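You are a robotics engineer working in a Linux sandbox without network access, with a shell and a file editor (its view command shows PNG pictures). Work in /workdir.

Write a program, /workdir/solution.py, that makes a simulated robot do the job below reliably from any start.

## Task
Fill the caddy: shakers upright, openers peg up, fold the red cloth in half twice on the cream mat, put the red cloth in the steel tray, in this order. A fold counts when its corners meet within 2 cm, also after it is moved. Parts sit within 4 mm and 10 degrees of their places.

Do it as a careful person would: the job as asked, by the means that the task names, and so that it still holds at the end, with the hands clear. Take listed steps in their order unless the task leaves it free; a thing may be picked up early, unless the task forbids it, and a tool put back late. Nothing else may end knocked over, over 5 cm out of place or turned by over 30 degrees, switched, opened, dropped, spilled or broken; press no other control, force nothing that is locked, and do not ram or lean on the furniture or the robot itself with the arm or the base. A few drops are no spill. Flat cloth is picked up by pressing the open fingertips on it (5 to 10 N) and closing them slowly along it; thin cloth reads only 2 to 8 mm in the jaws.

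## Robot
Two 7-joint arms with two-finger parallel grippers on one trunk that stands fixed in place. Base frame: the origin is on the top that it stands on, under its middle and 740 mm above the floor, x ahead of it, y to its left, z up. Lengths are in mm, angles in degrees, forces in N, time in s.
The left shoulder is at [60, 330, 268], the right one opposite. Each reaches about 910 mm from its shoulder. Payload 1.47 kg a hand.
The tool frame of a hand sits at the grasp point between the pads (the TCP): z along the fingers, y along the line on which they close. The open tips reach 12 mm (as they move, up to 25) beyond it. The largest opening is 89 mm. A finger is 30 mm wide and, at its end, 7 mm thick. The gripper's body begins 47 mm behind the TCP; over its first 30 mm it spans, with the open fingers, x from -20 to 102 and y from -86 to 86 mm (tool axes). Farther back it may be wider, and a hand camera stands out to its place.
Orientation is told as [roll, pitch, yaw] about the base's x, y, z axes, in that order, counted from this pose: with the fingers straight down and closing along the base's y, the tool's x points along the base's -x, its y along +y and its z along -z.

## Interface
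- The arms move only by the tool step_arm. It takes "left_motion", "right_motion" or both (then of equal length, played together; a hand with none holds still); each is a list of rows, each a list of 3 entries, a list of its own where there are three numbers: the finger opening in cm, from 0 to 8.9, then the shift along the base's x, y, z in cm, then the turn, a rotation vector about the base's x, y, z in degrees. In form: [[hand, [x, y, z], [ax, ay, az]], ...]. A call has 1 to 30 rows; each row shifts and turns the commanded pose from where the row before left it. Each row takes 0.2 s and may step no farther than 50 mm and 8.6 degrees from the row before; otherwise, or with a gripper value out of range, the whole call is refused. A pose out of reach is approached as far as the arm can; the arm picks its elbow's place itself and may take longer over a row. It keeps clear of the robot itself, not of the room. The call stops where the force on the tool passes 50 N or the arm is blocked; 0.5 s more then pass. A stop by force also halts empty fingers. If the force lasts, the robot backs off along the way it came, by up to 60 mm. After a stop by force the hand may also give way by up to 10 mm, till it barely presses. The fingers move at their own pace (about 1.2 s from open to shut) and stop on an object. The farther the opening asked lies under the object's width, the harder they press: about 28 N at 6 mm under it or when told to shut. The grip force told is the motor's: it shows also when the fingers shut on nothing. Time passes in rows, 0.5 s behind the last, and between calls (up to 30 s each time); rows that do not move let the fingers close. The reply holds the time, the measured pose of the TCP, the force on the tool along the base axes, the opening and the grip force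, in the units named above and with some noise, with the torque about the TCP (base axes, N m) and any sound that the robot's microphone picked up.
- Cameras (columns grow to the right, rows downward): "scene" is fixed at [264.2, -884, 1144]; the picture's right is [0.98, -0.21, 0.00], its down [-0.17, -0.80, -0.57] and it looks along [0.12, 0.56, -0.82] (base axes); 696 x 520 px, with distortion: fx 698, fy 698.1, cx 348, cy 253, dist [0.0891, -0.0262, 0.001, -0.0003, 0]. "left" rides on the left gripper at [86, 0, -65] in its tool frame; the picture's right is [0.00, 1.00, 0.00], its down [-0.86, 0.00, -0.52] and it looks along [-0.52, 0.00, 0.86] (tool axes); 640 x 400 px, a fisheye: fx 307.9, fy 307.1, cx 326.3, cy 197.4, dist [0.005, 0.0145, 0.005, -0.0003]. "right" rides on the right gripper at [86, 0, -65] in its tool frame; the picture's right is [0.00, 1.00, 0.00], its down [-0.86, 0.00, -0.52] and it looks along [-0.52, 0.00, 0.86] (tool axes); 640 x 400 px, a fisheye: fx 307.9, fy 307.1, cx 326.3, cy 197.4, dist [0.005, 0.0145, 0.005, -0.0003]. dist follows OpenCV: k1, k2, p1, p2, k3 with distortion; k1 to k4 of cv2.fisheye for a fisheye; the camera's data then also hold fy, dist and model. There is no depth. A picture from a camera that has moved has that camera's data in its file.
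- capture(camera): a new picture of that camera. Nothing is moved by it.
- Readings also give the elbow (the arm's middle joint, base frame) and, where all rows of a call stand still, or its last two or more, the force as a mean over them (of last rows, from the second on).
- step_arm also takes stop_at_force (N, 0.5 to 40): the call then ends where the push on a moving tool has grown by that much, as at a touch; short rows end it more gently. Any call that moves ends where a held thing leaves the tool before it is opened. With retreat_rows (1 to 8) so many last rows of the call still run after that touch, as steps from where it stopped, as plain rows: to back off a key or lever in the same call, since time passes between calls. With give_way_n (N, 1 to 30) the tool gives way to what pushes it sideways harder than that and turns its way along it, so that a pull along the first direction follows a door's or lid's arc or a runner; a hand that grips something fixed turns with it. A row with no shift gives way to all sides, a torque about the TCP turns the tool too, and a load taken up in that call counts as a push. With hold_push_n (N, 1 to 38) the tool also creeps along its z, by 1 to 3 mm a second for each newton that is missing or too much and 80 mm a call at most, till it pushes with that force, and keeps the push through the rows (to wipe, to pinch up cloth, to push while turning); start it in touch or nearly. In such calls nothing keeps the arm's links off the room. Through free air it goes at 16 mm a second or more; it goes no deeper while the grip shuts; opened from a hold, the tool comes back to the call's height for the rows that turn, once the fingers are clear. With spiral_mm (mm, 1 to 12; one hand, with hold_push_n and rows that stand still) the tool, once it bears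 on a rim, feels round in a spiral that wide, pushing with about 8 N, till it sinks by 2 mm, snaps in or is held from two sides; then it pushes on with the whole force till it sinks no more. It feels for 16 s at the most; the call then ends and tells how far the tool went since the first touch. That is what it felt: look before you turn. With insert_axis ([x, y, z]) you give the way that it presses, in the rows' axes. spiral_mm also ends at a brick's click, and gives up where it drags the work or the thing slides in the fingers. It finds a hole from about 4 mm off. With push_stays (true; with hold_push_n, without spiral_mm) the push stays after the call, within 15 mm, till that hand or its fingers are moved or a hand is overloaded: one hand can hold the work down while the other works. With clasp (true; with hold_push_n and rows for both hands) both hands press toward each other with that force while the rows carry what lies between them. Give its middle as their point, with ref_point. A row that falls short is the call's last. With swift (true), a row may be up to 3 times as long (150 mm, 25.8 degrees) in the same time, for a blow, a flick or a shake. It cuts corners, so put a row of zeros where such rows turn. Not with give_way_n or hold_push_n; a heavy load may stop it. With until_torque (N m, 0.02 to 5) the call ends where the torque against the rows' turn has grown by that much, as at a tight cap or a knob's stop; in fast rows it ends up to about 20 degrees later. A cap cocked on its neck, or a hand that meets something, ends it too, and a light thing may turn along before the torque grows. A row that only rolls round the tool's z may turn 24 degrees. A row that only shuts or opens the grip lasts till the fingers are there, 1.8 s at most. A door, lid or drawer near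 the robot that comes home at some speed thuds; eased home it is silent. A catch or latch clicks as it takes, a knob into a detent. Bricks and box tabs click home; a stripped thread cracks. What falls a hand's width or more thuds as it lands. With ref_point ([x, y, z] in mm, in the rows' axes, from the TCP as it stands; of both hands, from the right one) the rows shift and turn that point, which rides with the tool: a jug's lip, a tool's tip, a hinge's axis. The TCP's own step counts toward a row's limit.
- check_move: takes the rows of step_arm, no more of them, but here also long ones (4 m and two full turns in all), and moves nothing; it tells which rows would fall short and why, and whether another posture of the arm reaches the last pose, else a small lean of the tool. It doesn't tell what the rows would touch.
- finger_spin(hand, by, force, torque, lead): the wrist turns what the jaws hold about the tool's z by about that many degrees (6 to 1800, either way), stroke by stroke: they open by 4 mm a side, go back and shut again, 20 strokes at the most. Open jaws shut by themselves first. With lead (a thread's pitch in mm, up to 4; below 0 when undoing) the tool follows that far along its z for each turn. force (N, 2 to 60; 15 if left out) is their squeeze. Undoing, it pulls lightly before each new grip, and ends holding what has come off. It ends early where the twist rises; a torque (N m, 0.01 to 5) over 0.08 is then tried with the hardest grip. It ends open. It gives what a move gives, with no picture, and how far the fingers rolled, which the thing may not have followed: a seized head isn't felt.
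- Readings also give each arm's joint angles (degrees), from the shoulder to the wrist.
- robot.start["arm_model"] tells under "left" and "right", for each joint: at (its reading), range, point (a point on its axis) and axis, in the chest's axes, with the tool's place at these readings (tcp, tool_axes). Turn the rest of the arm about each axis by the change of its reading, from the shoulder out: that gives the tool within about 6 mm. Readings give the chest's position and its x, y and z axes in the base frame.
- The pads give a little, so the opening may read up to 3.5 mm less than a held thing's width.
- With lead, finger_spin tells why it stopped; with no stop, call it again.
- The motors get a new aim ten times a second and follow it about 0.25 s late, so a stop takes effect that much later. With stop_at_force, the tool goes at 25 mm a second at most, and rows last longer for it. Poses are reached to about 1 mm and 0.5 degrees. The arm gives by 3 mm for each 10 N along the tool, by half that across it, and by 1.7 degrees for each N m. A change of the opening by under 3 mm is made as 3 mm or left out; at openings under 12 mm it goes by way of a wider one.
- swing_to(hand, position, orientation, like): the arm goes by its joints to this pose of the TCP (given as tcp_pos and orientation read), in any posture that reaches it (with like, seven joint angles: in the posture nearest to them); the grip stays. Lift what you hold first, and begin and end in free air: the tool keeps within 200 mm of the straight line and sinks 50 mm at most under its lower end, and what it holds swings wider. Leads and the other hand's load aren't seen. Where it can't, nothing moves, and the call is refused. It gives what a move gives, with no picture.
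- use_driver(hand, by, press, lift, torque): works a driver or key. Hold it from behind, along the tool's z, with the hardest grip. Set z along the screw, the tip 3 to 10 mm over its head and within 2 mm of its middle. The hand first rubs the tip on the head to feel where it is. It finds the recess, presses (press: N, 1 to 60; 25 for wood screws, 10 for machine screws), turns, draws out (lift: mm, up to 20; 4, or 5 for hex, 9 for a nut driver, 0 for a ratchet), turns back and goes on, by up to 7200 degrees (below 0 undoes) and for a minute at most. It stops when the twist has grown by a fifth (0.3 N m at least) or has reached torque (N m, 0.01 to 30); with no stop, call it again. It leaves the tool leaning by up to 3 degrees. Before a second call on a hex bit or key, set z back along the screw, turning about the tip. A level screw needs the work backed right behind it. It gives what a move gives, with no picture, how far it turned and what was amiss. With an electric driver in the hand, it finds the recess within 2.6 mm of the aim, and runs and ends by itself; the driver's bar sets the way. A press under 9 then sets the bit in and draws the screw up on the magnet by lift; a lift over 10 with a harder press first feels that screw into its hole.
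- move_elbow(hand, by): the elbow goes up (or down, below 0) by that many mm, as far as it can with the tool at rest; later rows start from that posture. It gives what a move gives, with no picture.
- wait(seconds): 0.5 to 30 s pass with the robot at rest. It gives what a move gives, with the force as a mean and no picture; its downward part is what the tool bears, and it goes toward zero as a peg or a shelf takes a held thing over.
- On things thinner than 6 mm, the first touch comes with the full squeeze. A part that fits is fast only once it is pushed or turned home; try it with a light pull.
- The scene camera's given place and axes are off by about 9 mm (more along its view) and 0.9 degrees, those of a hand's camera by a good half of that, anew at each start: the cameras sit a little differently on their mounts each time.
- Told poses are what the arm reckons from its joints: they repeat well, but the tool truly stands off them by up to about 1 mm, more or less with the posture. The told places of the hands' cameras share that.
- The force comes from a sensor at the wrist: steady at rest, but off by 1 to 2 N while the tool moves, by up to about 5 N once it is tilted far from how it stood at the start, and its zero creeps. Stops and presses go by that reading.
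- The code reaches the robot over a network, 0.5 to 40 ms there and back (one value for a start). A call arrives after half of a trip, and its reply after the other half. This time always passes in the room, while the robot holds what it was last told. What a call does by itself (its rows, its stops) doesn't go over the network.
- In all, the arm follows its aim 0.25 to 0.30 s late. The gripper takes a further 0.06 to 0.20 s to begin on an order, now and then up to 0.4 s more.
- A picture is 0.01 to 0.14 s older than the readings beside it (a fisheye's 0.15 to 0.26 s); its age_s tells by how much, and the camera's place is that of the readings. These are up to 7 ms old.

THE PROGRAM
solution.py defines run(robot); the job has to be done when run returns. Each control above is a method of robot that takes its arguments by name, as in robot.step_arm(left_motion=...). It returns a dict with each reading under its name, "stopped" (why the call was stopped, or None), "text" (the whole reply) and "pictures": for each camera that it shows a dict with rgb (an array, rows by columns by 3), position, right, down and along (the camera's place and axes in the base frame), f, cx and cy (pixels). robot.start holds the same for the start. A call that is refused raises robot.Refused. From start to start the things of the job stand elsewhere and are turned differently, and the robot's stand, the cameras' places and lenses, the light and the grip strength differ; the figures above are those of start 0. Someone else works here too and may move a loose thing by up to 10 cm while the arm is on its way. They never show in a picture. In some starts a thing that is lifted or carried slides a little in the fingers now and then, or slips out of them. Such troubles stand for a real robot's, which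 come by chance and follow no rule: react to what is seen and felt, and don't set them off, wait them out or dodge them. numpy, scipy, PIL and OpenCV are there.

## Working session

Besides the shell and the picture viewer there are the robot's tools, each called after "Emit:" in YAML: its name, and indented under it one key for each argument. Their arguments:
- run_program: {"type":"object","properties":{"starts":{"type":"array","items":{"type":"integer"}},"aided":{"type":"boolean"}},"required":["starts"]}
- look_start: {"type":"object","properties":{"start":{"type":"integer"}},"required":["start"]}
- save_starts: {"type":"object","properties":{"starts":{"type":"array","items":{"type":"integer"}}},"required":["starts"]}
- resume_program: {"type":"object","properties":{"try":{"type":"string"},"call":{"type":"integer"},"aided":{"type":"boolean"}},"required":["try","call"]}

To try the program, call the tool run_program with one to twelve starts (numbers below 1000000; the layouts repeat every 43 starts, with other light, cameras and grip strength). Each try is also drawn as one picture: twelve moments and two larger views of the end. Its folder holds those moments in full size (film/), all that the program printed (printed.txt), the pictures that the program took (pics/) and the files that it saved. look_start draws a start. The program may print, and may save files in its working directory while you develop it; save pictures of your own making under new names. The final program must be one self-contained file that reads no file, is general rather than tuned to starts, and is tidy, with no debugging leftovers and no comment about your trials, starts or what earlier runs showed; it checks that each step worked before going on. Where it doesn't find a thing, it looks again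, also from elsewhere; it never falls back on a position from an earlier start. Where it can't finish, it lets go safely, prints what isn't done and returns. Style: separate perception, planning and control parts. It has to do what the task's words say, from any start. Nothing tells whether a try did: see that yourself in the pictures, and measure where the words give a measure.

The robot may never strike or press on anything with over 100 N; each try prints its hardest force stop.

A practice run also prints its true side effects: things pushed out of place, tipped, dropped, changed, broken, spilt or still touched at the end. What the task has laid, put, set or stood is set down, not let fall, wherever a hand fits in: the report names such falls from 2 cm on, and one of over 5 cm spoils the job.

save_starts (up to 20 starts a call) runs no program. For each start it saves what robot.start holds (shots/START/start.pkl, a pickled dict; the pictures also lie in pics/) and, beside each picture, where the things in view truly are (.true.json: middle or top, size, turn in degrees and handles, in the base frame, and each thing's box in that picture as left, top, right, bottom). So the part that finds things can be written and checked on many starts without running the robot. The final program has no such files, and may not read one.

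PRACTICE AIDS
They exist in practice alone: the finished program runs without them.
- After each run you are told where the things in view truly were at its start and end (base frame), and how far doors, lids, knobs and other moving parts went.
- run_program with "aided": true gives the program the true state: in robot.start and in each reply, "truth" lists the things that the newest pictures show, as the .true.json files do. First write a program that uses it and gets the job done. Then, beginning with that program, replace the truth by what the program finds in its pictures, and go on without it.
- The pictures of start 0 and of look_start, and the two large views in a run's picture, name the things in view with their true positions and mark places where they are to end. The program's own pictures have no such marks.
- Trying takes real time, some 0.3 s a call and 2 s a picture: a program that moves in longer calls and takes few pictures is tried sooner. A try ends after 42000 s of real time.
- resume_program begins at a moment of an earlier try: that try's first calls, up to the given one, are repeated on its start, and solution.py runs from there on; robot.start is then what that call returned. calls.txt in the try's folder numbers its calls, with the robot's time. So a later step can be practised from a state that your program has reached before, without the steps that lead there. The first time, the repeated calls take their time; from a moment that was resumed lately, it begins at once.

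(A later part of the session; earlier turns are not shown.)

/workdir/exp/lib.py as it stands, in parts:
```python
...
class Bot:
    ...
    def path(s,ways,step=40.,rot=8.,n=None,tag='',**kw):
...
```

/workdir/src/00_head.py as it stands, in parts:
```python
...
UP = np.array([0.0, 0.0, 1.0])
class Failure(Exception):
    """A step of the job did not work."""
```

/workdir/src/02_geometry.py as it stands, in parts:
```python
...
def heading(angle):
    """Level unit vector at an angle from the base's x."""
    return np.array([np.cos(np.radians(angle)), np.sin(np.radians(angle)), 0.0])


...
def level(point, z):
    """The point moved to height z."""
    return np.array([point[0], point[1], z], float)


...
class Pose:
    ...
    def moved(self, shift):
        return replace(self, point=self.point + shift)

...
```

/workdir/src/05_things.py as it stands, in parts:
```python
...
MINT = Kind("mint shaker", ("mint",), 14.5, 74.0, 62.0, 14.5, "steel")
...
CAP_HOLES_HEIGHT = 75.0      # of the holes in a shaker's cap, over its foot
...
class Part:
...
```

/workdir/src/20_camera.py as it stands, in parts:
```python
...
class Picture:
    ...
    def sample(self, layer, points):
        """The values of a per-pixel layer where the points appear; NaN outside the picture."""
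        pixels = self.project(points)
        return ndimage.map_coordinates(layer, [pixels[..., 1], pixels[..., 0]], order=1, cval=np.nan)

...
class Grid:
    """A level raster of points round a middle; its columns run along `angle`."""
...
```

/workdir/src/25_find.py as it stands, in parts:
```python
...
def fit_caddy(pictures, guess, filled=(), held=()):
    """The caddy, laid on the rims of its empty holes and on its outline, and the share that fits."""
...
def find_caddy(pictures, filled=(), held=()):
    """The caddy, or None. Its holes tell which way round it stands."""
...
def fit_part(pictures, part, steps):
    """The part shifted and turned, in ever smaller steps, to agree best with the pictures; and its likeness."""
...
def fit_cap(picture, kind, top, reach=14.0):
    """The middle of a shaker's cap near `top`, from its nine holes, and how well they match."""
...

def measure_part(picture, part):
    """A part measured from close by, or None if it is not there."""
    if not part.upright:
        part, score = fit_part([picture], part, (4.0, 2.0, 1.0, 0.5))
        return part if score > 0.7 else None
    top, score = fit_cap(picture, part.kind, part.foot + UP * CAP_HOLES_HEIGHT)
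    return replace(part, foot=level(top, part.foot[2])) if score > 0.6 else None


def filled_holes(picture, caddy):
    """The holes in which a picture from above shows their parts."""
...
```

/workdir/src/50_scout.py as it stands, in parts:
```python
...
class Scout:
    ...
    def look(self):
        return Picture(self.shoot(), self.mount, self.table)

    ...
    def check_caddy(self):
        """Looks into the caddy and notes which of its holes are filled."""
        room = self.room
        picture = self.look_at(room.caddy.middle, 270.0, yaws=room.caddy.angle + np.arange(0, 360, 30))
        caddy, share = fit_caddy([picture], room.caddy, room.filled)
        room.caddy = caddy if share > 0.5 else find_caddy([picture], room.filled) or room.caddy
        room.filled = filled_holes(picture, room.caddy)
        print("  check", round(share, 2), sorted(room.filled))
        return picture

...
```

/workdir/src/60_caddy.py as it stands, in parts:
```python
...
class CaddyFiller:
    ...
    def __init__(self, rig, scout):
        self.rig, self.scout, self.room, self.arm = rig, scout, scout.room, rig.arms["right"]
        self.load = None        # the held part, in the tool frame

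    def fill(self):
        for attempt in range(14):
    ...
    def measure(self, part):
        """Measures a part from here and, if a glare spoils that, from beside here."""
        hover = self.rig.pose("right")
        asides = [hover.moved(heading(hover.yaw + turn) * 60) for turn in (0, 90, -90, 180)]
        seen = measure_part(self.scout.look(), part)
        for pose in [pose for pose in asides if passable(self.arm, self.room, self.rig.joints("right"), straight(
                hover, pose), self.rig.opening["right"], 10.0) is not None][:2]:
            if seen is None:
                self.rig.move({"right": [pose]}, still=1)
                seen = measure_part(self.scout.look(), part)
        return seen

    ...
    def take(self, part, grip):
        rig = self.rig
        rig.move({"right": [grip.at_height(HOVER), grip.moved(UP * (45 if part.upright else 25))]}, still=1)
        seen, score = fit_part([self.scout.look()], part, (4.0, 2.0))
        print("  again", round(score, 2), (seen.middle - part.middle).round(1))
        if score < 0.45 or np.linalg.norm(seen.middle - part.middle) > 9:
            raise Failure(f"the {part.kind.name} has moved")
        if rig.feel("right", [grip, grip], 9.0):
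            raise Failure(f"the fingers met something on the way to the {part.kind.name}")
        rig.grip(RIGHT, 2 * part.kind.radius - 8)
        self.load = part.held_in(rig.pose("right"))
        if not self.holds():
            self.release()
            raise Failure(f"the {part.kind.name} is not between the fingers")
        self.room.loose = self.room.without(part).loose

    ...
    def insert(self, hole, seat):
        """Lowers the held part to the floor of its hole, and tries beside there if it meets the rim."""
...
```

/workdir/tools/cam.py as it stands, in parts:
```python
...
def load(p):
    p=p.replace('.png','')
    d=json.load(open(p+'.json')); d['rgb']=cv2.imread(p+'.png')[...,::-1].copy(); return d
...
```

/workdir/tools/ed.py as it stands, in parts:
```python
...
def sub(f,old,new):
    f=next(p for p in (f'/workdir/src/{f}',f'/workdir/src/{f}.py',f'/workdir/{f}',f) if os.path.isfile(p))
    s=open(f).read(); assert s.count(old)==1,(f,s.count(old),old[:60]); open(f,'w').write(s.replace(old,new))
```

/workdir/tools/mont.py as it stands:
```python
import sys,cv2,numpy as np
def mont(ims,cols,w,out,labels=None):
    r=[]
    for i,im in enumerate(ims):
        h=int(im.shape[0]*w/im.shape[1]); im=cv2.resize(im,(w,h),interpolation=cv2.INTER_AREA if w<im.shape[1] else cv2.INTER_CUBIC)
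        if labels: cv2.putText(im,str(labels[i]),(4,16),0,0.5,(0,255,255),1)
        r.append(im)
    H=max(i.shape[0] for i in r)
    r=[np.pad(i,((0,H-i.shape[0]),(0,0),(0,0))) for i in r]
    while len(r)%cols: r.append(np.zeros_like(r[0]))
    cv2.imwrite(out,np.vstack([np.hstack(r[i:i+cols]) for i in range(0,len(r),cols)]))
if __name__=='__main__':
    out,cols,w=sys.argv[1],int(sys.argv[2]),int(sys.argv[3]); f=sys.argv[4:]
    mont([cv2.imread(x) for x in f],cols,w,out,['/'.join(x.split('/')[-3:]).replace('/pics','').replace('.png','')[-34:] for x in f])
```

```bash
cd /workdir; ls runs/019_start120/pics | head -30; grep -n -E "capture|seen|again|^!" runs/019_start120/out.txt | cut -c1-100 | sed -n 1,24p;  grep -n -E "capture|seen|again|^!" runs/019_start91/out.txt | cut -c1-100 | sed -n 1,12p; grep -n -E "capture|check|^!" runs/019_start109/out.txt | cut -c1-100 | tail -18; ls runs/019_start109/pics | tail -28
```

```text
000_left.json
000_left.png
000_right.json
000_right.png
000_scene.json
000_scene.png
008_right.json
008_right.png
012_right.json
012_right.png
016_right.json
016_right.png
020_right.json
020_right.png
024_right.json
024_right.png
027_right.json
027_right.png
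029_right.json
029_right.png
034_right.json
034_right.png
046_right.json
046_right.png
048_right.json
048_right.png
050_right.json
050_right.png
055_right.json
055_right.png
6:#6 capture right
9:#9 capture right
12:#12 capture right
15:#15 capture right
18:#18 capture right
21:#20 capture right
22:  seen spice shaker [ 397.5 -280.     0. ] (array([ 399.7, -278.4,    0. ]), 0.0)
24:#22 capture right
25:  again 0.93 [0. 0. 0.]
29:#26 capture right
40:#35 capture right
42:#37 capture right
44:#39 capture right
45:  seen mint shaker [ 229.5 -401.5    0. ] None
46:! Looking again, because the mint shaker is not where it was.
50:#43 capture right
54:#47 capture right
57:#50 capture right
61:#54 capture right
65:#57 capture right
67:#59 capture right
69:#61 capture right
70:  seen mint shaker [ 230. -402.    0.] None
71:! Looking again, because the mint shaker is not where it was.
6:#6 capture right
9:#9 capture right
12:#12 capture right
15:#15 capture right
18:#18 capture right
22:#21 capture right
23:  seen salt shaker [ 130.5 -247.5    0. ] (array([ 132. , -248.5,    0. ]), 0.0)
25:#23 capture right
26:  again 0.39 [0. 0. 0.]
27:! Looking again, because the salt shaker has moved.
31:#27 capture right
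35:#31 capture right
122:#101 capture right
123:  check 0.46 [0, 2, 3, 4]
124:! A part is not in its hole: looking for it.
126:#103 capture right
129:#106 capture right
132:#109 capture right
135:#112 capture right
136:  check 0.48 [0, 1, 2, 3, 4]
138:#114 capture right
139:  check 0.44 []
140:! A part is not in its hole: looking for it.
142:#116 capture right
145:#119 capture right
148:#122 capture right
151:#125 capture right
152:  check 0.38 [0, 1, 2, 3, 4]
154:#127 capture right
155:  check 0.53 [0, 1, 2, 3, 4]
103_right.json
103_right.png
105_right.json
105_right.png
110_right.json
110_right.png
124_right.json
124_right.png
126_right.json
126_right.png
130_right.json
130_right.png
133_right.json
133_right.png
137_right.json
137_right.png
139_right.json
139_right.png
141_right.json
141_right.png
145_right.json
145_right.png
148_right.json
148_right.png
151_right.json
151_right.png
154_right.json
154_right.png
```

```bash
cd /workdir; ls runs/019_start91/pics | sed -n 7,24p | grep png; python3 tools/mont.py view/a.png 3 600 runs/019_start120/pics/{046,048,050}_right.png runs/019_start91/pics/{025,027}_right.png runs/019_start109/pics/{124,137,139,154}_right.png
```

```text
008_right.png
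012_right.png
015_right.png
019_right.png
022_right.png
026_right.png
028_right.png
033_right.png
038_right.png[ WARN:0@0.033] global loadsave.cpp:275 findDecoder imread_('runs/019_start91/pics/025_right.png'): can't open/read file: check file path/integrity
[ WARN:0@0.033] global loadsave.cpp:275 findDecoder imread_('runs/019_start91/pics/027_right.png'): can't open/read file: check file path/integrity
Traceback (most recent call last):
  File "/workdir/tools/mont.py", line 14, in <module>
    mont([cv2.imread(x) for x in f],cols,w,out,['/'.join(x.split('/')[-3:]).replace('/pics','').replace('.png','')[-34:] for x in f])
    ~~~~^^^^^^^^^^^^^^^^^^^^^^^^^^^^^^^^^^^^^^^^^^^^^^^^^^^^^^^^^^^^^^^^^^^^^^^^^^^^^^^^^^^^^^^^^^^^^^^^^^^^^^^^^^^^^^^^^^^^^^^^^^^^^
  File "/workdir/tools/mont.py", line 5, in mont
    h=int(im.shape[0]*w/im.shape[1]); im=cv2.resize(im,(w,h),interpolation=cv2.INTER_AREA if w<im.shape[1] else cv2.INTER_CUBIC)
          ^^^^^^^^
AttributeError: 'NoneType' object has no attribute 'shape'
```

```bash
cd /workdir; python3 tools/mont.py view/a.png 3 600 runs/019_start120/pics/{046,048,050}_right.png runs/019_start91/pics/{026,028}_right.png runs/019_start109/pics/{124,137,139,154}_right.png
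```

```text
(no output)
```

View /workdir/view/a.png

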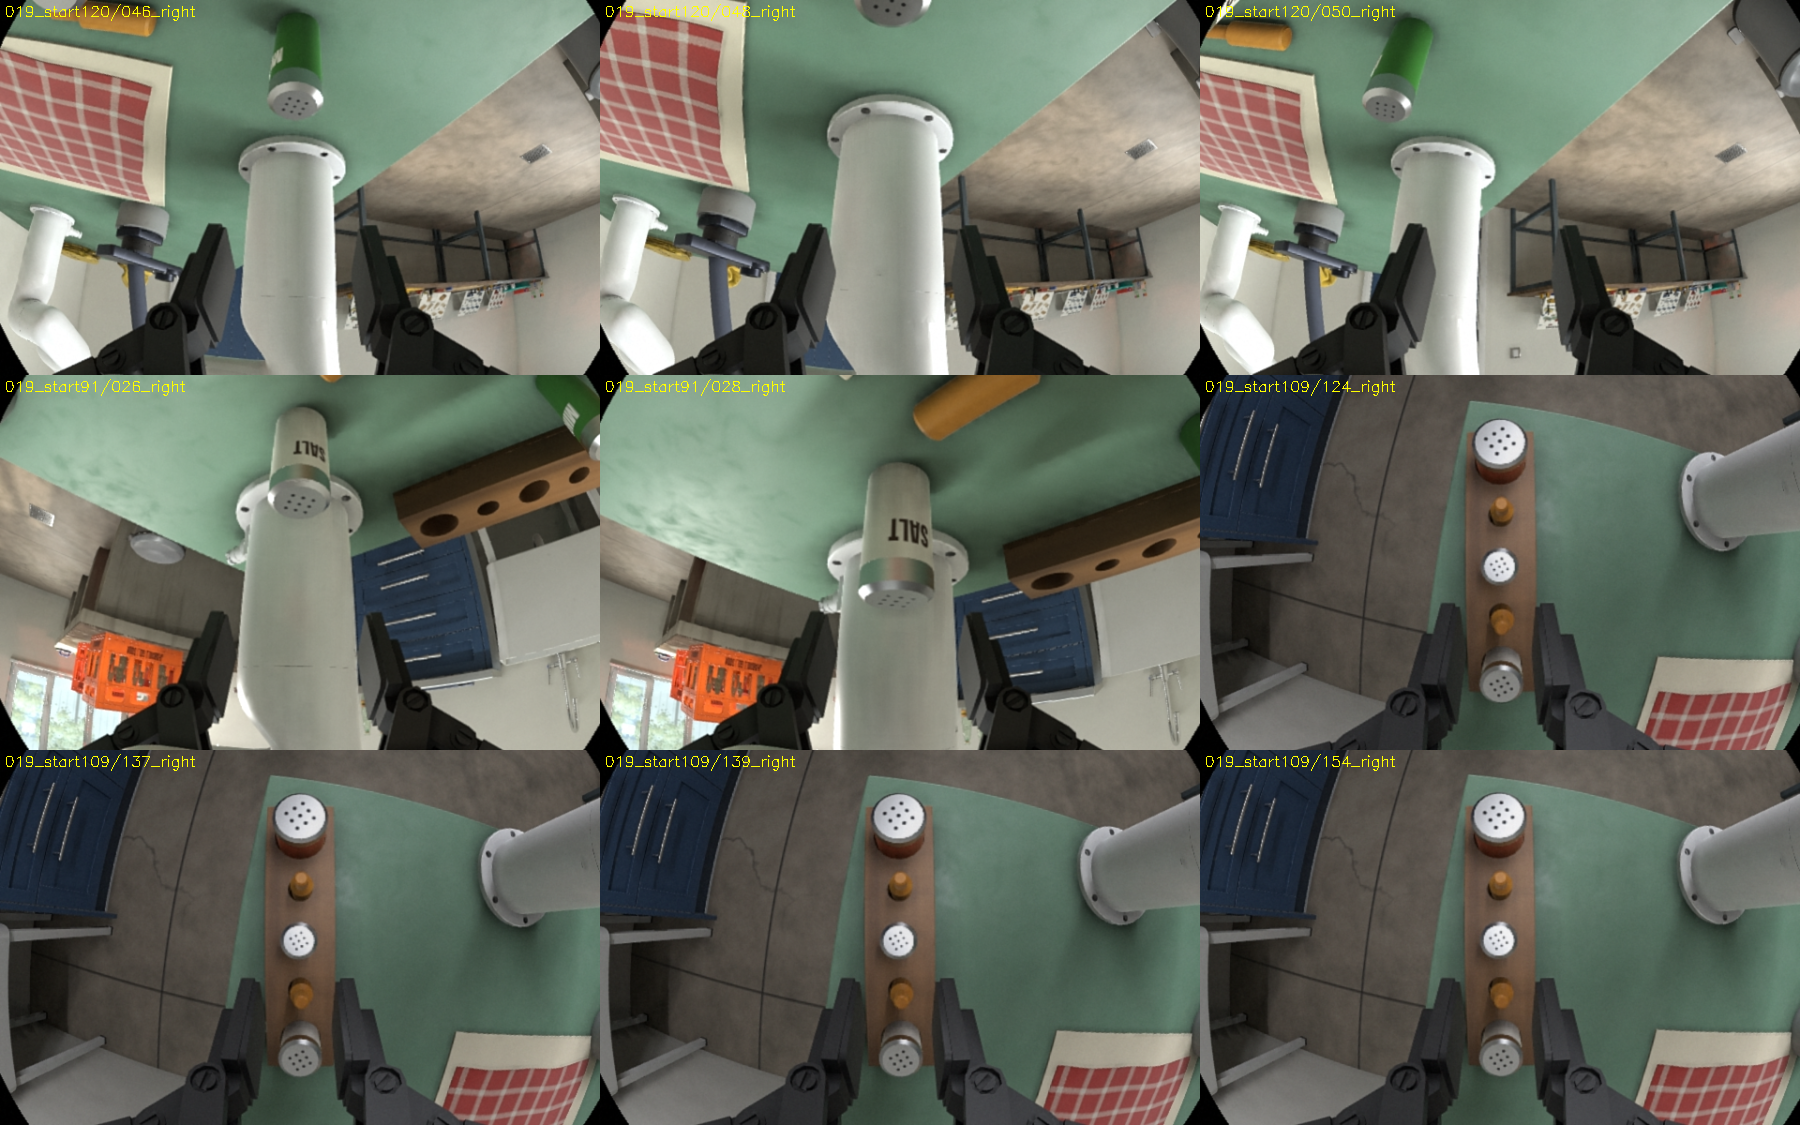

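```bash
cd /workdir; cat dev/data.py | head -40; cat > tools/load.py <<'E'
import sys,glob,json,pickle,cv2,numpy as np,os
G={}
exec(''.join(open(f).read() for f in sorted(glob.glob('/workdir/src/*.py'))),G)
def shot(path):
    j=json.load(open(path.replace('.png','.json'))); j['rgb']=cv2.imread(path)[...,::-1].copy(); return j
def pic(run,n,cam='right'):
    m,t=pickle.load(open(f'/workdir/runs/{run}/mount.pkl','rb')); return G['Picture'](shot(f'/workdir/runs/{run}/pics/{int(n):03d}_{cam}.png'),m,t)
def pics(run,cam='right'): return sorted(int(os.path.basename(f)[:3]) for f in glob.glob(f'/workdir/runs/{run}/pics/*_{cam}.png'))[1:]
globals().update({k:v for k,v in G.items() if not k.startswith('__')})
E
cat > /tmp/a.py <<'E'
import sys; sys.path.insert(0,'/workdir/tools')
from load import *
for n in (46,48,50):
    p=pic('019_start120',n); print(p.position, fit_cap(p,MINT,np.array([229.5,-401.5,75.])), fit_part([p],Part(MINT,np.array([229.5,-401.5,0]),UP),(4,2,1,.5)))
    g=Grid(np.array([232,-403,75.]),(50,50),0.2); v=p.sample(p.brightness,g.points); cv2.imwrite(f'/tmp/c{n}.png',np.nan_to_num(np.exp(v)).clip(0,255).astype(np.uint8))
print(pickle.load(open('/workdir/runs/019_start120/mount.pkl','rb')))
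E
python3 /tmp/a.py; python3 tools/mont.py view/a.png 3 300 /tmp/c46.png /tmp/c48.png /tmp/c50.png
```

```text
import sys,glob,json,pickle,numpy as np,cv2,re,ast
sys.path.insert(0,'/workdir/tools'); from cam import load; from mont import mont
def src(*names):
    return '\n'.join(open(f).read() for n in names for f in sorted(glob.glob(f'/workdir/src/{n}*.py')))
def shots(run,cam='right'): return [load(f) for f in sorted(glob.glob(f'{run}/pics/*_{cam}.png'))]
def truth(run):
    T={}
    for n,name,kw,r in pickle.load(open(run+'/log.pkl','rb')):
        for t in r.get('truth') or []:
            k=t['name']
            if k=='peg opener':
                k=[q for q in('opener1','opener2') if q not in T or np.hypot(*(np.array(T[q]['centre'])-t['centre'])[:2])<20]
                if not k: continue
                k=k[0]
            T.setdefault(k,t)
    return T
def show(ims,cols,w,lab=None,out='m1'): mont([np.ascontiguousarray(np.clip(np.nan_to_num(i),0,255).astype(np.uint8)[...,::-1]) if i.ndim==3 else cv2.cvtColor(np.clip(np.nan_to_num(i),0,255).astype(np.uint8),cv2.COLOR_GRAY2BGR) for i in ims],cols,w,f'/workdir/view/{out}.png',lab or ['']*len(ims))
[ 333.61692002 -445.02290398  175.61706267] (array([ 230.84767011, -402.13318887,   75.        ]), 0.5641397920384862) (Part(kind=Kind(name='mint shaker', colours=('mint',), radius=14.5, length=74.0, body=62.0, head_radius=14.5, head_colour='steel'), foot=array([ 231. , -402.5,    0. ]), axis=array([0., 0., 1.])), 0.8096440876109395)
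[ 276.61811619 -424.62313339  175.31909493] (array([ 229.5, -401.5,   75. ]), 0.0) (Part(kind=Kind(name='mint shaker', colours=('mint',), radius=14.5, length=74.0, body=62.0, head_radius=14.5, head_colour='steel'), foot=array([ 229.5, -401.5,    0. ]), axis=array([0., 0., 1.])), 0.0)
[ 313.21585155 -501.72471476  175.51221975] (array([ 231.16702682, -402.72648222,   75.        ]), 0.3869373132188092) (Part(kind=Kind(name='mint shaker', colours=('mint',), radius=14.5, length=74.0, body=62.0, head_radius=14.5, head_colour='steel'), foot=array([ 230., -402.,    0.]), axis=array([0., 0., 1.])), 0.7998188941008111)
(array([ 5.38103135,  1.06468695, -1.05477757, -0.12600062,  0.16464541,
        0.11269695]), array([-0.23459506, -0.16933846,  4.921856  ], dtype=float32))
```

```bash
cd /workdir; cat tools/ed.py; cat > /tmp/p.py <<'E'
import sys; sys.path.insert(0,'/workdir/tools')
from ed import sub
sub('src/25_find.py','''def measure_part(picture, part):
    """A part measured from close by, or None if it is not there."""
    if not part.upright:
        part, score = fit_part([picture], part, (4.0, 2.0, 1.0, 0.5))
        return part if score > 0.7 else None
    top, score = fit_cap(picture, part.kind, part.foot + UP * CAP_HOLES_HEIGHT)
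    return replace(part, foot=level(top, part.foot[2])) if score > 0.6 else None
''','''def measure_part(pictures, part):
    """A part measured from close by, or None if the pictures do not show it well.
    A shaker is told by the holes in its cap, and by its outline only from several sides."""
    outline, agreement = fit_part(pictures, part, (4.0, 2.0, 1.0, 0.5))
    if part.upright:
        top, score = fit_cap(pictures[-1], part.kind, part.foot + UP * CAP_HOLES_HEIGHT)
        foot = level(top, part.foot[2])
        if score > 0.6 or (score > 0.4 and agreement > 0.5 and np.linalg.norm(foot - outline.foot) < 3):
            return replace(part, foot=foot)
    return outline if agreement > 0.65 and (len(pictures) > 1 or not part.upright) else None
''')
sub('src/60_caddy.py','''        asides = [hover.moved(heading(hover.yaw + turn) * 60) for turn in (0, 90, -90, 180)]
        seen = measure_part(self.scout.look(), part)
''','''        asides = [hover.moved(heading(hover.yaw + turn) * 60) for turn in (90, -90, 0, 180)]
        pictures = [self.scout.look()]
        seen = measure_part(pictures, part)
''')
sub('src/60_caddy.py','''                seen = measure_part(self.scout.look(), part)
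        return seen''','''                pictures.append(self.scout.look())
                seen = measure_part(pictures, part)
        return seen''')
sub('src/60_caddy.py','''        if score < 0.45 or np.linalg.norm(seen.middle - part.middle) > 9:
            raise Failure(f"the {part.kind.name} has moved")
''','''        found_again = self.missed is not None and np.linalg.norm(self.missed.middle - part.middle) < 4
        if not found_again and (score < 0.25 or np.linalg.norm(seen.middle - part.middle) > 9):
            self.missed = part
            raise Failure(f"the {part.kind.name} has moved")
''')
sub('src/60_caddy.py','''        self.load = None        # the held part, in the tool frame
''','''        self.load = None        # the held part, in the tool frame
        self.missed = None      # the part that last seemed gone at the look just before the grip
''')
sub('src/50_scout.py','''        caddy, share = fit_caddy([picture], room.caddy, room.filled)
        room.caddy = caddy if share > 0.5 else find_caddy([picture], room.filled) or room.caddy
        room.filled = filled_holes(picture, room.caddy)
''','''        fitted, share = fit_caddy([picture], room.caddy, room.filled)
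        guesses = [fitted] if share > 0.6 else [room.caddy, fitted, find_caddy([picture], room.filled) or fitted]
        room.caddy = max(guesses, key=lambda caddy: len(filled_holes(picture, caddy)))
        room.filled = filled_holes(picture, room.caddy)
''')
E
python3 /tmp/p.py; grep -E "seen|^!" runs/019_start120/out.txt | cut -c1-100 | tail -8;  grep -E "caddy |inserted|^!" runs/019_start99/out.txt | cut -c1-120 | head -9;  grep -E "caddy |inserted|^!" runs/019_start93/out.txt | cut -c1-120 | tail -8; grep -h "inserted" runs/019_*/out.txt | awk '{print $3,$4,$5,$6}' | tr '\n' ' ' | cut -c1-1500
```

```text
import os
def sub(f,old,new):
    f=next(p for p in (f'/workdir/src/{f}',f'/workdir/src/{f}.py',f'/workdir/{f}',f) if os.path.isfile(p))
    s=open(f).read(); assert s.count(old)==1,(f,s.count(old),old[:60]); open(f,'w').write(s.replace(old,new))
  seen mint shaker [ 231.5 -401.5    0. ] None
! Looking again, because the mint shaker is not where it was.
  seen mint shaker [ 230. -402.    0.] (array([ 230.9, -402.4,    0. ]), 0.0)
  seen salt shaker [ 345.5 -340.     0. ] (array([ 345.6, -340.6,    0. ]), 0.0)
  seen opener [ 282.8 -316.9   10. ] (array([ 282.5, -318. ,   10. ]), 0.0)
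! Looking again, because the opener has moved.
  seen opener [ 303.6 -367.3   10. ] (array([ 305. , -369.1,   10. ]), 1.0)
  seen opener [ 388.5 -212.3   10. ] (array([ 387.1, -211.6,   10. ]), 0.0)
  caddy [ 468.4 -302.6   32. ] 45.0 share 0.86 shift [ 0.9 -2.2  0. ]
  inserted 0 [-0.1  0.1  0.1]
  caddy [ 467.6 -300.1   32. ] 43.7 share 0.09 shift [-0.9  2.6  0. ]
! Looking again, because the caddy is not where it was.
  caddy [ 481.8 -310.2   32. ] 49.6 share 0.86 shift [ 0.1 -0.2  0. ]
  inserted 2 [ 1.  -0.6  0. ]
  caddy [ 482.1 -310.3   32. ] 49.7 share 0.82 shift [ 0.3 -0.1  0. ]
  inserted 4 [ 1.1 -0.6 -0. ]
  caddy [ 481.4 -310.5   32. ] 49.5 share 0.76 shift [-0.9  0.   0. ]
  caddy [ 539.9 -340.    32. ] 46.1 share 0.98 shift [0.9 0.8 0. ]
  inserted 1 [0.1 0.1 0.8]
  caddy [ 540.3 -340.5   32. ] 45.9 share 0.88 shift [ 0.5 -0.5  0. ]
! rim 3 0 0 [ 0.2 -1.  26.4]
! rim 3 2 0 [ 1.4 -2.1 26.1]
! rim 3 -2 0 [-1.1  1.6 26.7]
  inserted 3 [ 2.4 -3.3  1.7]
Done caddy 203.8
[ 0. 0.2 -0.1] [-0. 0.7 -0.3]  [0.2 0.7 0.4]  [ 0.8 -0.4 2.8] [-0. 0.1 1.6]  [-0.1 -0.4 0.5]  [ 1.3 -0.2 -0.1] [-0.2 -0.2 -0.3]  [-0.2 -0.3 2.4]  [-0.3 0.3 3.2]  [-0.2 -0.2 0.2]  [ 0.7 -0.8 0.5] [ 0.6 -0.1 0.1] [ 0.7 -0.2 0.6] [ 0.3 -0.5 -0.1] [ 0.1 -0.4 0.2] [ 0.2 -0.2 -0.1] [0.5 0.5 7.7]  [0.9 0.5 2. ] [0. 0.3 2.4]  [ 0.2 0.3 -0. [ 0.5 -0.5 0. [ 0.6 -0.8 0.1] [ 0.8 0.2 -0.5] [-0.1 0.5 -0.2]  [ 0.3 0.1 -0. [ 0.3 0.2 -0.1] [ 0.3 -0. -0.2] [-0.1 -0.8 2.9]  [0.4 0.4 2. ] [-0.5 0.3 0.1]  [-0.1 0.1 -0.1]  [0.5 0.2 0.7]  [ 0.3 -0.2 0.9] [-0.4 0.4 2.6]  [ 0.7 0.4 -0.8] [1. 0.2 0.2]  [ 0.3 -0.1 -0. [ 0.2 -1.2 0.3] [0.2 0.2 0.7]  [0.8 0.3 0.1]  [0.3 0. 0.1]  [ 1.9 -0.3 0.4] [0.1 0.1 0.8]  [ 2.4 -3.3 1.7] [ 0.2 -0.2 0.2] [-0.8 -0.5 -0.1]  [-0.1 0.2 -0.1]  [ 0.4 -1. -0.7] [-0.6 -0.1 -1.2]  [-0.1 0.1 0.1]  [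 1. -0.6 0. [ 1.1 -0.6 -0. [0.2 0.2 1. ] [-1. -0.5 1.1]  
```

```bash
cd /workdir; python3 tools/st.py 017 f2,h; echo; python3 tools/st.py 016 f2,h; diff dev/e6.py dev/e7.py
```

```text
017:0 ir95 / w[4.0, 24.9] |f2 *30/30* 0[-10 1] 1[-6 29] 2[-5 22] z[7 5 8 5] w3.6 |h *29/33* 0[-9 2] 1[7 26] 2[8 11] z[32 44 46 25] ang-58 at[-55 115]
017:1 ir95 ay-4 / twist20 w[2.7, 24.4] |f2 *34/35* 0[-9 3] 1[-7 -22] 2[-4 -31] z[7 8 11 5] w3.6 |h *37/37* 0[-7 5] 1[-5 -20] 2[0 -31] z[7 8 10 5] ang-35 at[-117 41]
017:3 ir75 / a40 w[2.8, 24.8] |f2 *27/31* 0[-9 4] 1[7 16] 2[9 -11] z[7 7 23 5] w2.4 |h *27/30* 0[-9 2] 1[5 16] 2[11 -10] z[7 7 20 5] ang-43 at[-98 76]
017:8 ir75 ay-4 F9 / a54 w[26.4, 24.8] |f2 *72/94* 0[-8 7] 1[16 -61] 2[17 -39] z[3 63 50 1] w0.0 |h *58/58* 0[-8 6] 1[47 25] 2[25 -9] z[3 1 29 1] ang-52 at[-241 520]
017:11 ir55 / twist0 w[3.3, 24.8] |f2 *33/36* 0[-10 4] 1[-7 3] 2[10 -22] z[6 8 22 5] w0.0 |h *35/38* 0[-9 4] 1[-5 2] 2[12 -24] z[6 8 21 5] ang-47 at[-204 468]
017:15 ir115 ay-3 / w[2.3, 25.0] |f2 *146/146* 0[-8 2] 1[83 -112] 2[37 -91] z[7 8 7 5] w4.7 |h *136/138* 0[-4 3] 1[40 -126] 2[3 -88] z[28 8 7 21] ang-48 at[-49 48]
017:16 ir60 both1 il10 tilt9 / w[3.2, 6.4] |f2 *36/40* 0[-11 4] 1[-5 -3] 2[-2 -31] z[6 12 24 5] w4.3 |h *32/35* 0[-7 7] 1[-5 -1] 2[-4 -25] z[7 12 21 5] ang-48 at[-97 90]
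017:30 a71 rel62.0 both1 / w[4.0, 5.2] |f2 *112/113* 0[-8 8] 1[-11 18] 2[-12 -94] z[6 6 20 5] w2.9 |h *103/104* 0[-2 0] 1[-4 12] 2[-31 -87] z[25 34 16 6] ang-55 at[-80 82]
017:31 a71 rel62.0 ir70 / w[12.2, 25.0] |f2 *291/291* 0[-9 3] 1[4 24] 2[25 -266] z[6 6 19 5] w2.9 |h *178/178* 0[-4 4] 1[10 16] 2[-82 -136] z[7 27 24 5] ang-13 at[-86 68]
017:32 a71 rel75.0 ir20 / w[4.8, 24.8] |f2 *59/59* 0[-9 3] 1[-13 -29] 2[-5 -56] z[7 18 12 5] w3.2 |h *49/53* 0[-7 4] 1[-16 -28] 2[-19 -43] z[39 38 17 34] ang-50 at[-60 104]
017:33 a62 rel62.0 both1 F9 / w[4.0, 3.6] |f2 *73/73* 0[-9 2] 1[7 24] 2[13 -49] z[7 16 13 5] w1.2
017:37 ir30 rel40.0 / w[6.0, 24.8] |f2 *13/17* 0[-8 5] 1[0 3] 2[-2 -6] z[7 8 19 5] w2.1 |h *16/20* 0[-6 5] 1[3 2] 2[1 -9] z[7 8 19 5] ang-53 at[-90 94]

016:0 / w[6.8, 6.8] |f2 *17/23* 0[-9 5] 1[-15 1] 2[-14 -9] z[7 16 21 5] w4.4 |h *19/24* 0[-2 5] 1[-4 2] 2[-3 -14] z[7 16 22 5] ang-51 at[-69 82]
016:1 press5 / twist15 w[7.1, 2.3] |f2 *23/27* 0[-9 2] 1[-8 -8] 2[6 -15] z[5 15 20 4] w4.4 |h *18/22* 0[-5 3] 1[-9 -5] 2[1 -14] z[7 13 19 5] ang-39 at[-86 61]
016:3 press20 rows15 / c(250, 0, 200) w[6.4, 2.4] |f2 *16/22* 0[-8 3] 1[-11 -4] 2[-4 -12] z[3 15 18 2] w4.0 |h *8/11* 0[2 0] 1[-3 -1] 2[1 -8] z[31 30 23 27] ang-62 at[-31 101]
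016:8 press35 rows25 brush-2 / zend22 w[6.4, 2.3] |f2 *14/18* 0[-10 1] 1[-13 -5] 2[-5 -11] z[3 13 16 2] w4.0 |h *10/12* 0[-4 3] 1[-7 1] 2[0 -6] z[27 25 20 18] ang-63 at[-52 101]
016:11 press4 iron7 / a40 w[6.7, 2.2] |f2 *13/22* 0[-9 5] 1[-13 2] 2[-6 -8] z[4 14 21 3] w6.7 |h *21/24* 0[-7 7] 1[-6 4] 2[11 -4] z[7 14 19 5] ang-34 at[-104 46]
016:15 ir40 press5 / a60 w[8.2, 2.7] |f2 *26/30* 0[-8 6] 1[-16 -6] 2[-8 -20] z[5 11 19 4] w5.1 |h *25/27* 0[0 3] 1[-9 -7] 2[-3 -22] z[7 12 18 5] ang-48 at[-73 82]
016:16 a54 press5 / z45 w[3.5, 13.6] |f2 *86/88* 0[-10 3] 1[-4 -4] 2[18 -78] z[5 18 23 4] w3.5 |h *15/16* 0[1 4] 1[3 -2] 2[5 -10] z[42 40 35 36] ang-74 at[2 118]
016:30 a71 press5 / twist15 zend22 w[11.5, 4.3] |f2 *148/149* 0[-12 2] 1[20 -58] 2[74 -119] z[6 13 16 5]
016:31 a54 / c(250, 0, 200) twist15 w[3.8, 4.5] |f2 *78/79* 0[-10 2] 1[-11 -3] 2[20 -70] z[7 17 20 5] w4.5 |h *81/84* 0[-3 5] 1[-4 -1] 2[3 -76] z[7 17 28 5] ang-40 at[-83 56]
016:32 step40 press5 / a40 zend22 w[6.4, 2.8] |f2 *17/22* 0[-9 2] 1[-4 -2] 2[5 -8] z[7 15 20 5] w3.9
016:33 press4 iron12 ir28 / z60 w[6.8, 3.6] |f2 *19/24* 0[-10 5] 1[-12 0] 2[1 -10] z[2 11 17 2] w6.0 |h *16/20* 0[-3 6] 1[-5 4] 2[5 -8] z[7 12 18 5] ang-59 at[-43 96]
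016:37 over14 press5 / a70 w[6.4, 2.3] |f2 *16/18* 0[-10 4] 1[-16 -1] 2[-7 -9] z[7 14 19 5] w6.4 |h *14/18* 0[0 3] 1[-5 -1] 2[0 -11] z[7 14 19 5] ang-55 at[-56 93]
38a39,40
>     side=-heading(cr)*(((L+R)/2-room.mat.middle)@heading(cr)+12)
>     K={s:(*K[s][:2],[K[s][2][0]]+[p.moved(side) for p in K[s][2][1:]],[p.moved(side) for p in K[s][3]]) for s in SIDES}
49,50c51,54
<     a=v.get('a',36); op=a+8.0; A,B=ends(room,o,k); lean=v.get('lean',10)
<     ang=bearing(B['right']+B['left']-A['right']-A['left']); d=heading(ang); x=heading(ang-90); ins={'right':x*v.get('ir',15),'left':-x*v.get('il',12)}
---
>     global AXES
>     a=v.get('a',36); op=a+8.0; A,B=ends(room,o,k); lean=v.get('lean',10); H=SIDES if v.get('both') else ('right',); tilt=v.get('tilt',0)
>     ang=bearing(B['right']-A['right']); d=heading(ang); x=heading(ang-90); ins={'right':x*v.get('ir',15),'left':-x*v.get('il',12)}; AXES=x,d
>     B['left']=A['left']+B['right']-A['right']
52,69c56,75
<     def at(s,place,h,lean): return tips_at(level(place+ins[s],h),yaw[s],0,lean*np.sign(wrap(yaw[s]-ang)))
<     start={s:at(s,A[s]+d*(a-op/2),10,-4*36/a) for s in SIDES}
<     ready(rig,room,'right',start['right'].at_height(180).moved(-d*60),op); ready(rig,room,'left',start['left'].at_height(180).moved(d*60),op)
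<     go(rig,{s:[start[s].at_height(150),start[s].moved(UP*35)] for s in SIDES},45); go(rig,{s:[start[s]] for s in SIDES},20)
<     sweep(rig,{s:d for s in SIDES},op,v.get('F',6)); shift(rig,{s:UP*0.3 for s in SIDES},2)
<     shift(rig,{s:UP*22+d*20 for s in SIDES},3); stage(rig,room,'lift',('right',))
<     def tip(s,share,h,lean): return at(s,A[s]+d*(a-2)+(B[s]-A[s]-d*(2*a-2-v.get('over',6))+x*v.get('dx',-8))*share,h,lean)
<     H=(141-a)*.82
<     go(rig,{s:[tip(s,.42,H,0),tip(s,.58,H,lean/2),tip(s,.92,32,lean)] for s in SIDES},v.get('step',22))
<     o,k=stage(rig,room,'near',('right',)); moved=(o[0]+o[3])/2-B['right']; B={s:B[s]+moved for s in SIDES}
<     z=v.get('z',15)
<     go(rig,{s:[tip(s,1,z,lean)] for s in SIDES},12); rig.grip(SIDES,v.get('rel',25.0)); stage(rig,room,'open',('right',))
<     go(rig,{s:[tip(s,1,z,-5).moved(d*(a+v.get('brush',4)))] for s in SIDES},12)
<     if v.get('press'):
<         rig.press(SIDES,v['press'],v.get('rows',6)); stage(rig,room,'pressed',('right',))
<         if v.get('iron'): rig._play({s:[[rig.opening[s]/10,(d*v['iron']/40).tolist(),[0,0,0]]]*4 for s in SIDES},hold_push_n=v['press']); stage(rig,room,'ironed',('right',))
<     shift(rig,{s:UP*110 for s in SIDES},3)
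<     go(rig,{'left':[rig.pose('left').moved(d*150+UP*60)]},49)
---
>     def at(s,place,h,lean): return tips_at(level(place+ins[s],h),yaw[s],-tilt,lean*np.sign(wrap(yaw[s]-ang)))
>     start={s:at(s,A[s]+d*(a-op/2+v.get('ay',0)),10,-4*36/a) for s in H}
>     if len(H)==1: go(rig,{'left':[rig.pose('left').moved(d*150+UP*100)]},49)
>     ready(rig,room,'right',start['right'].at_height(180).moved(-d*60*(len(H)-1)),op)
>     if len(H)>1: ready(rig,room,'left',start['left'].at_height(180).moved(d*60),op)
>     go(rig,{s:[start[s].at_height(150),start[s].moved(UP*35)] for s in H},45); go(rig,{s:[start[s]] for s in H},20)
>     sweep(rig,{s:d for s in H},op,v.get('F',6)); shift(rig,{s:UP*0.3 for s in H},2)
>     shift(rig,{s:UP*22+d*20 for s in H},3); stage(rig,room,'lift',('right',))
>     def tip(s,share,h,lean): return at(s,A[s]+d*(a-2)+(B[s]-A[s]-d*(2*a-2-v.get('over',10))+x*v.get('dx',-6))*share,h,lean)
>     top=(141-a)*.82
>     go(rig,{s:[tip(s,.42,top,0),tip(s,.58,top,lean/2),tip(s,.92,32,lean)] for s in H},28)
>     o,k=stage(rig,room,'near',('right',)); moved=(o[0]+o[3])/2-B['right']; B={s:B[s]+moved for s in H}
>     z=v.get('z',15); rel=v.get('rel',25.0)
>     go(rig,{s:[tip(s,1,z,lean)] for s in H},12)
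>     if rel>30: go(rig,{s:[tip(s,1,z+4,lean).moved(d*8)] for s in H},12,rel); rig.grip(H,rel)
>     else: rig.grip(H,rel)
>     stage(rig,room,'open',('right',))
>     go(rig,{s:[tip(s,1,z,-5*25/rel).moved(d*(a+4+(rel-25)/2))] for s in H},12)
>     shift(rig,{s:UP*110 for s in H},3)
>     if len(H)>1: go(rig,{'left':[rig.pose('left').moved(d*150+UP*60)]},49)
73c79
<     tipc=near[1]; ang=bearing(o.mean(axis=0)-tipc); d=heading(ang); a=v.get('a',50); into=room.tray.angle-36.4-10
---
>     tipc=o[3]+AXES[0]*189-AXES[1]*140; print('  closed',room.mat.local(tipc).round(),room.mat.local(near[1]).round()); ang=bearing(o[3]-tipc); d=heading(ang); a=v.get('a',46); into=room.tray.angle-36.4-10
84,85c90,91
<     yaws=np.array(yaws)+np.linspace(0,1,18)**3*v.get('twist',0)
<     path=[tips_at(level(p,v.get('z',35)),y) for p,y in zip(curve[1:],yaws)]; path.append(path[-1].at_height(v.get('zend',42)))
---
>     yaws=np.array(yaws)+np.linspace(0,1,18)**3*v.get('twist',10)
>     path=[tips_at(level(p,v.get('z',35)),y) for p,y in zip(curve[1:],yaws)]; path.append(path[-1].at_height(v.get('zend',32)))
```

```bash
cd /workdir; cat > /tmp/a.py <<'E'
import pickle,numpy as np
for r in ('017_start0','017_start1','017_start37','017_start15','017_start3'):
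    D=pickle.load(open(f'runs/{r}/stages.pkl','rb')); print(r,D['v'])
    for s in D['S'][:5]: print('  ',s['tag'],np.c_[s['c'],s['z']].round().astype(int).tolist(),'tip',s['tips'][0].round().astype(int),'w',s['w'][0])
E
python3 /tmp/a.py; ls runs/017_start0/pics | grep right.png; ls runs/017_start1/pics | grep right.png | tr '\n' ' '
```

```text
017_start0 {'f2': {'ir': 95}, 'h': {}, 'start': 0}
   f1 [[-10, 133, 6], [-17, -150, 8], [-15, -152, 5], [1, 130, 5]] tip [ 183 -141] w 24.9
   lift [[-9, 119, 6], [15, -148, 29], [17, -148, 21], [0, 118, 5]] tip [  81 -101] w 4.0
   near [[-10, 121, 6], [3, 56, 47], [12, 45, 42], [0, 120, 5]] tip [84 85] w 4.0
   open [[-10, 120, 6], [-7, 76, 17], [-4, 61, 15], [0, 119, 5]] tip [82 91] w 25.3
   f2 [[-10, 123, 7], [-6, 151, 5], [-5, 144, 8], [0, 122, 5]] tip [62 49] w 60.0
017_start1 {'f2': {'ir': 95, 'ay': -4}, 'h': {'twist': 20}, 'start': 1}
   f1 [[-9, 135, 7], [-15, -148, 8], [-12, -151, 5], [0, 132, 5]] tip [ 184 -140] w 24.8
   lift [[-7, 149, 7], [-7, -123, 32], [0, -124, 32], [2, 147, 5]] tip [  83 -103] w 2.7
   near [[-7, 151, 7], [-7, 109, 33], [-3, 98, 33], [2, 148, 5]] tip [83 88] w 2.7
   open [[-9, 168, 7], [-6, 144, 8], [-3, 134, 10], [0, 165, 5]] tip [ 86 119] w 24.8
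   f2 [[-9, 168, 7], [-7, 143, 8], [-4, 134, 11], [0, 165, 5]] tip [66 77] w 59.6
017_start37 {'f2': {'ir': 30, 'rel': 40.0}, 'h': {}, 'start': 37}
   f1 [[-13, 134, 7], [-10, -149, 8], [-7, -152, 5], [-4, 131, 5]] tip [ 188 -134] w 24.8
   lift [[-17, 126, 7], [5, -103, 49], [-6, -99, 25], [-8, 123, 5]] tip [ 22 -97] w 6.0
   near [[-17, 138, 7], [0, 87, 53], [-11, 84, 30], [-8, 134, 5]] tip [16 88] w 5.3
   open [[-19, 155, 7], [-11, 146, 23], [-14, 135, 26], [-10, 151, 5]] tip [ 11 118] w 39.6
   f2 [[-18, 156, 7], [-10, 154, 8], [-12, 145, 19], [-10, 151, 5]] tip [58 67] w 59.6
017_start15 {'f2': {'ir': 115, 'ay': -3}, 'h': {}, 'start': 15}
   f1 [[-14, 133, 7], [-7, -149, 8], [-3, -152, 5], [-6, 131, 5]] tip [ 192 -130] w 25.0
   lift [[-18, 149, 7], [1, -130, 20], [5, -131, 19], [-10, 147, 5]] tip [110 -98] w 2.3
   near [[-18, 149, 7], [70, 25, 7], [24, 45, 7], [-10, 147, 5]] tip [99 90] w 2.3
   open [[-20, 159, 7], [71, 45, 8], [25, 66, 7], [-12, 157, 5]] tip [ 96 124] w 25.4
   f2 [[-20, 159, 7], [71, 45, 8], [25, 66, 7], [-12, 157, 5]] tip [57 80] w 60.5
017_start3 {'f2': {'ir': 75}, 'h': {'a': 40}, 'start': 3}
   f1 [[-10, 135, 7], [-15, -148, 8], [-12, -151, 5], [0, 132, 5]] tip [ 185 -140] w 24.8
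   lift [[-11, 136, 7], [17, -123, 43], [20, -123, 40], [-1, 134, 5]] tip [ 64 -99] w 2.8
   near [[-10, 143, 7], [12, 76, 56], [16, 77, 56], [-1, 140, 5]] tip [65 88] w 2.8
   open [[-10, 144, 7], [7, 143, 27], [12, 114, 39], [-1, 140, 5]] tip [ 62 113] w 24.8
   f2 [[-10, 144, 7], [6, 156, 7], [8, 129, 23], [-1, 140, 5]] tip [63 69] w 60.0
000_right.png
021_right.png
033_right.png
035_right.png
039_right.png
043_right.png
053_right.png
056_right.png
060_right.png
000_right.png 021_right.png 033_right.png 036_right.png 039_right.png 044_right.png 053_right.png 056_right.png 060_right.png 
```

```bash
cd /workdir; f=""; for s in 0 1 37; do f="$f $(ls runs/017_start$s/pics/*_right.png | sed -n 3,6p)"; done; python3 tools/mont.py view/a.png 4 480 $f
```

```text
(no output)
```

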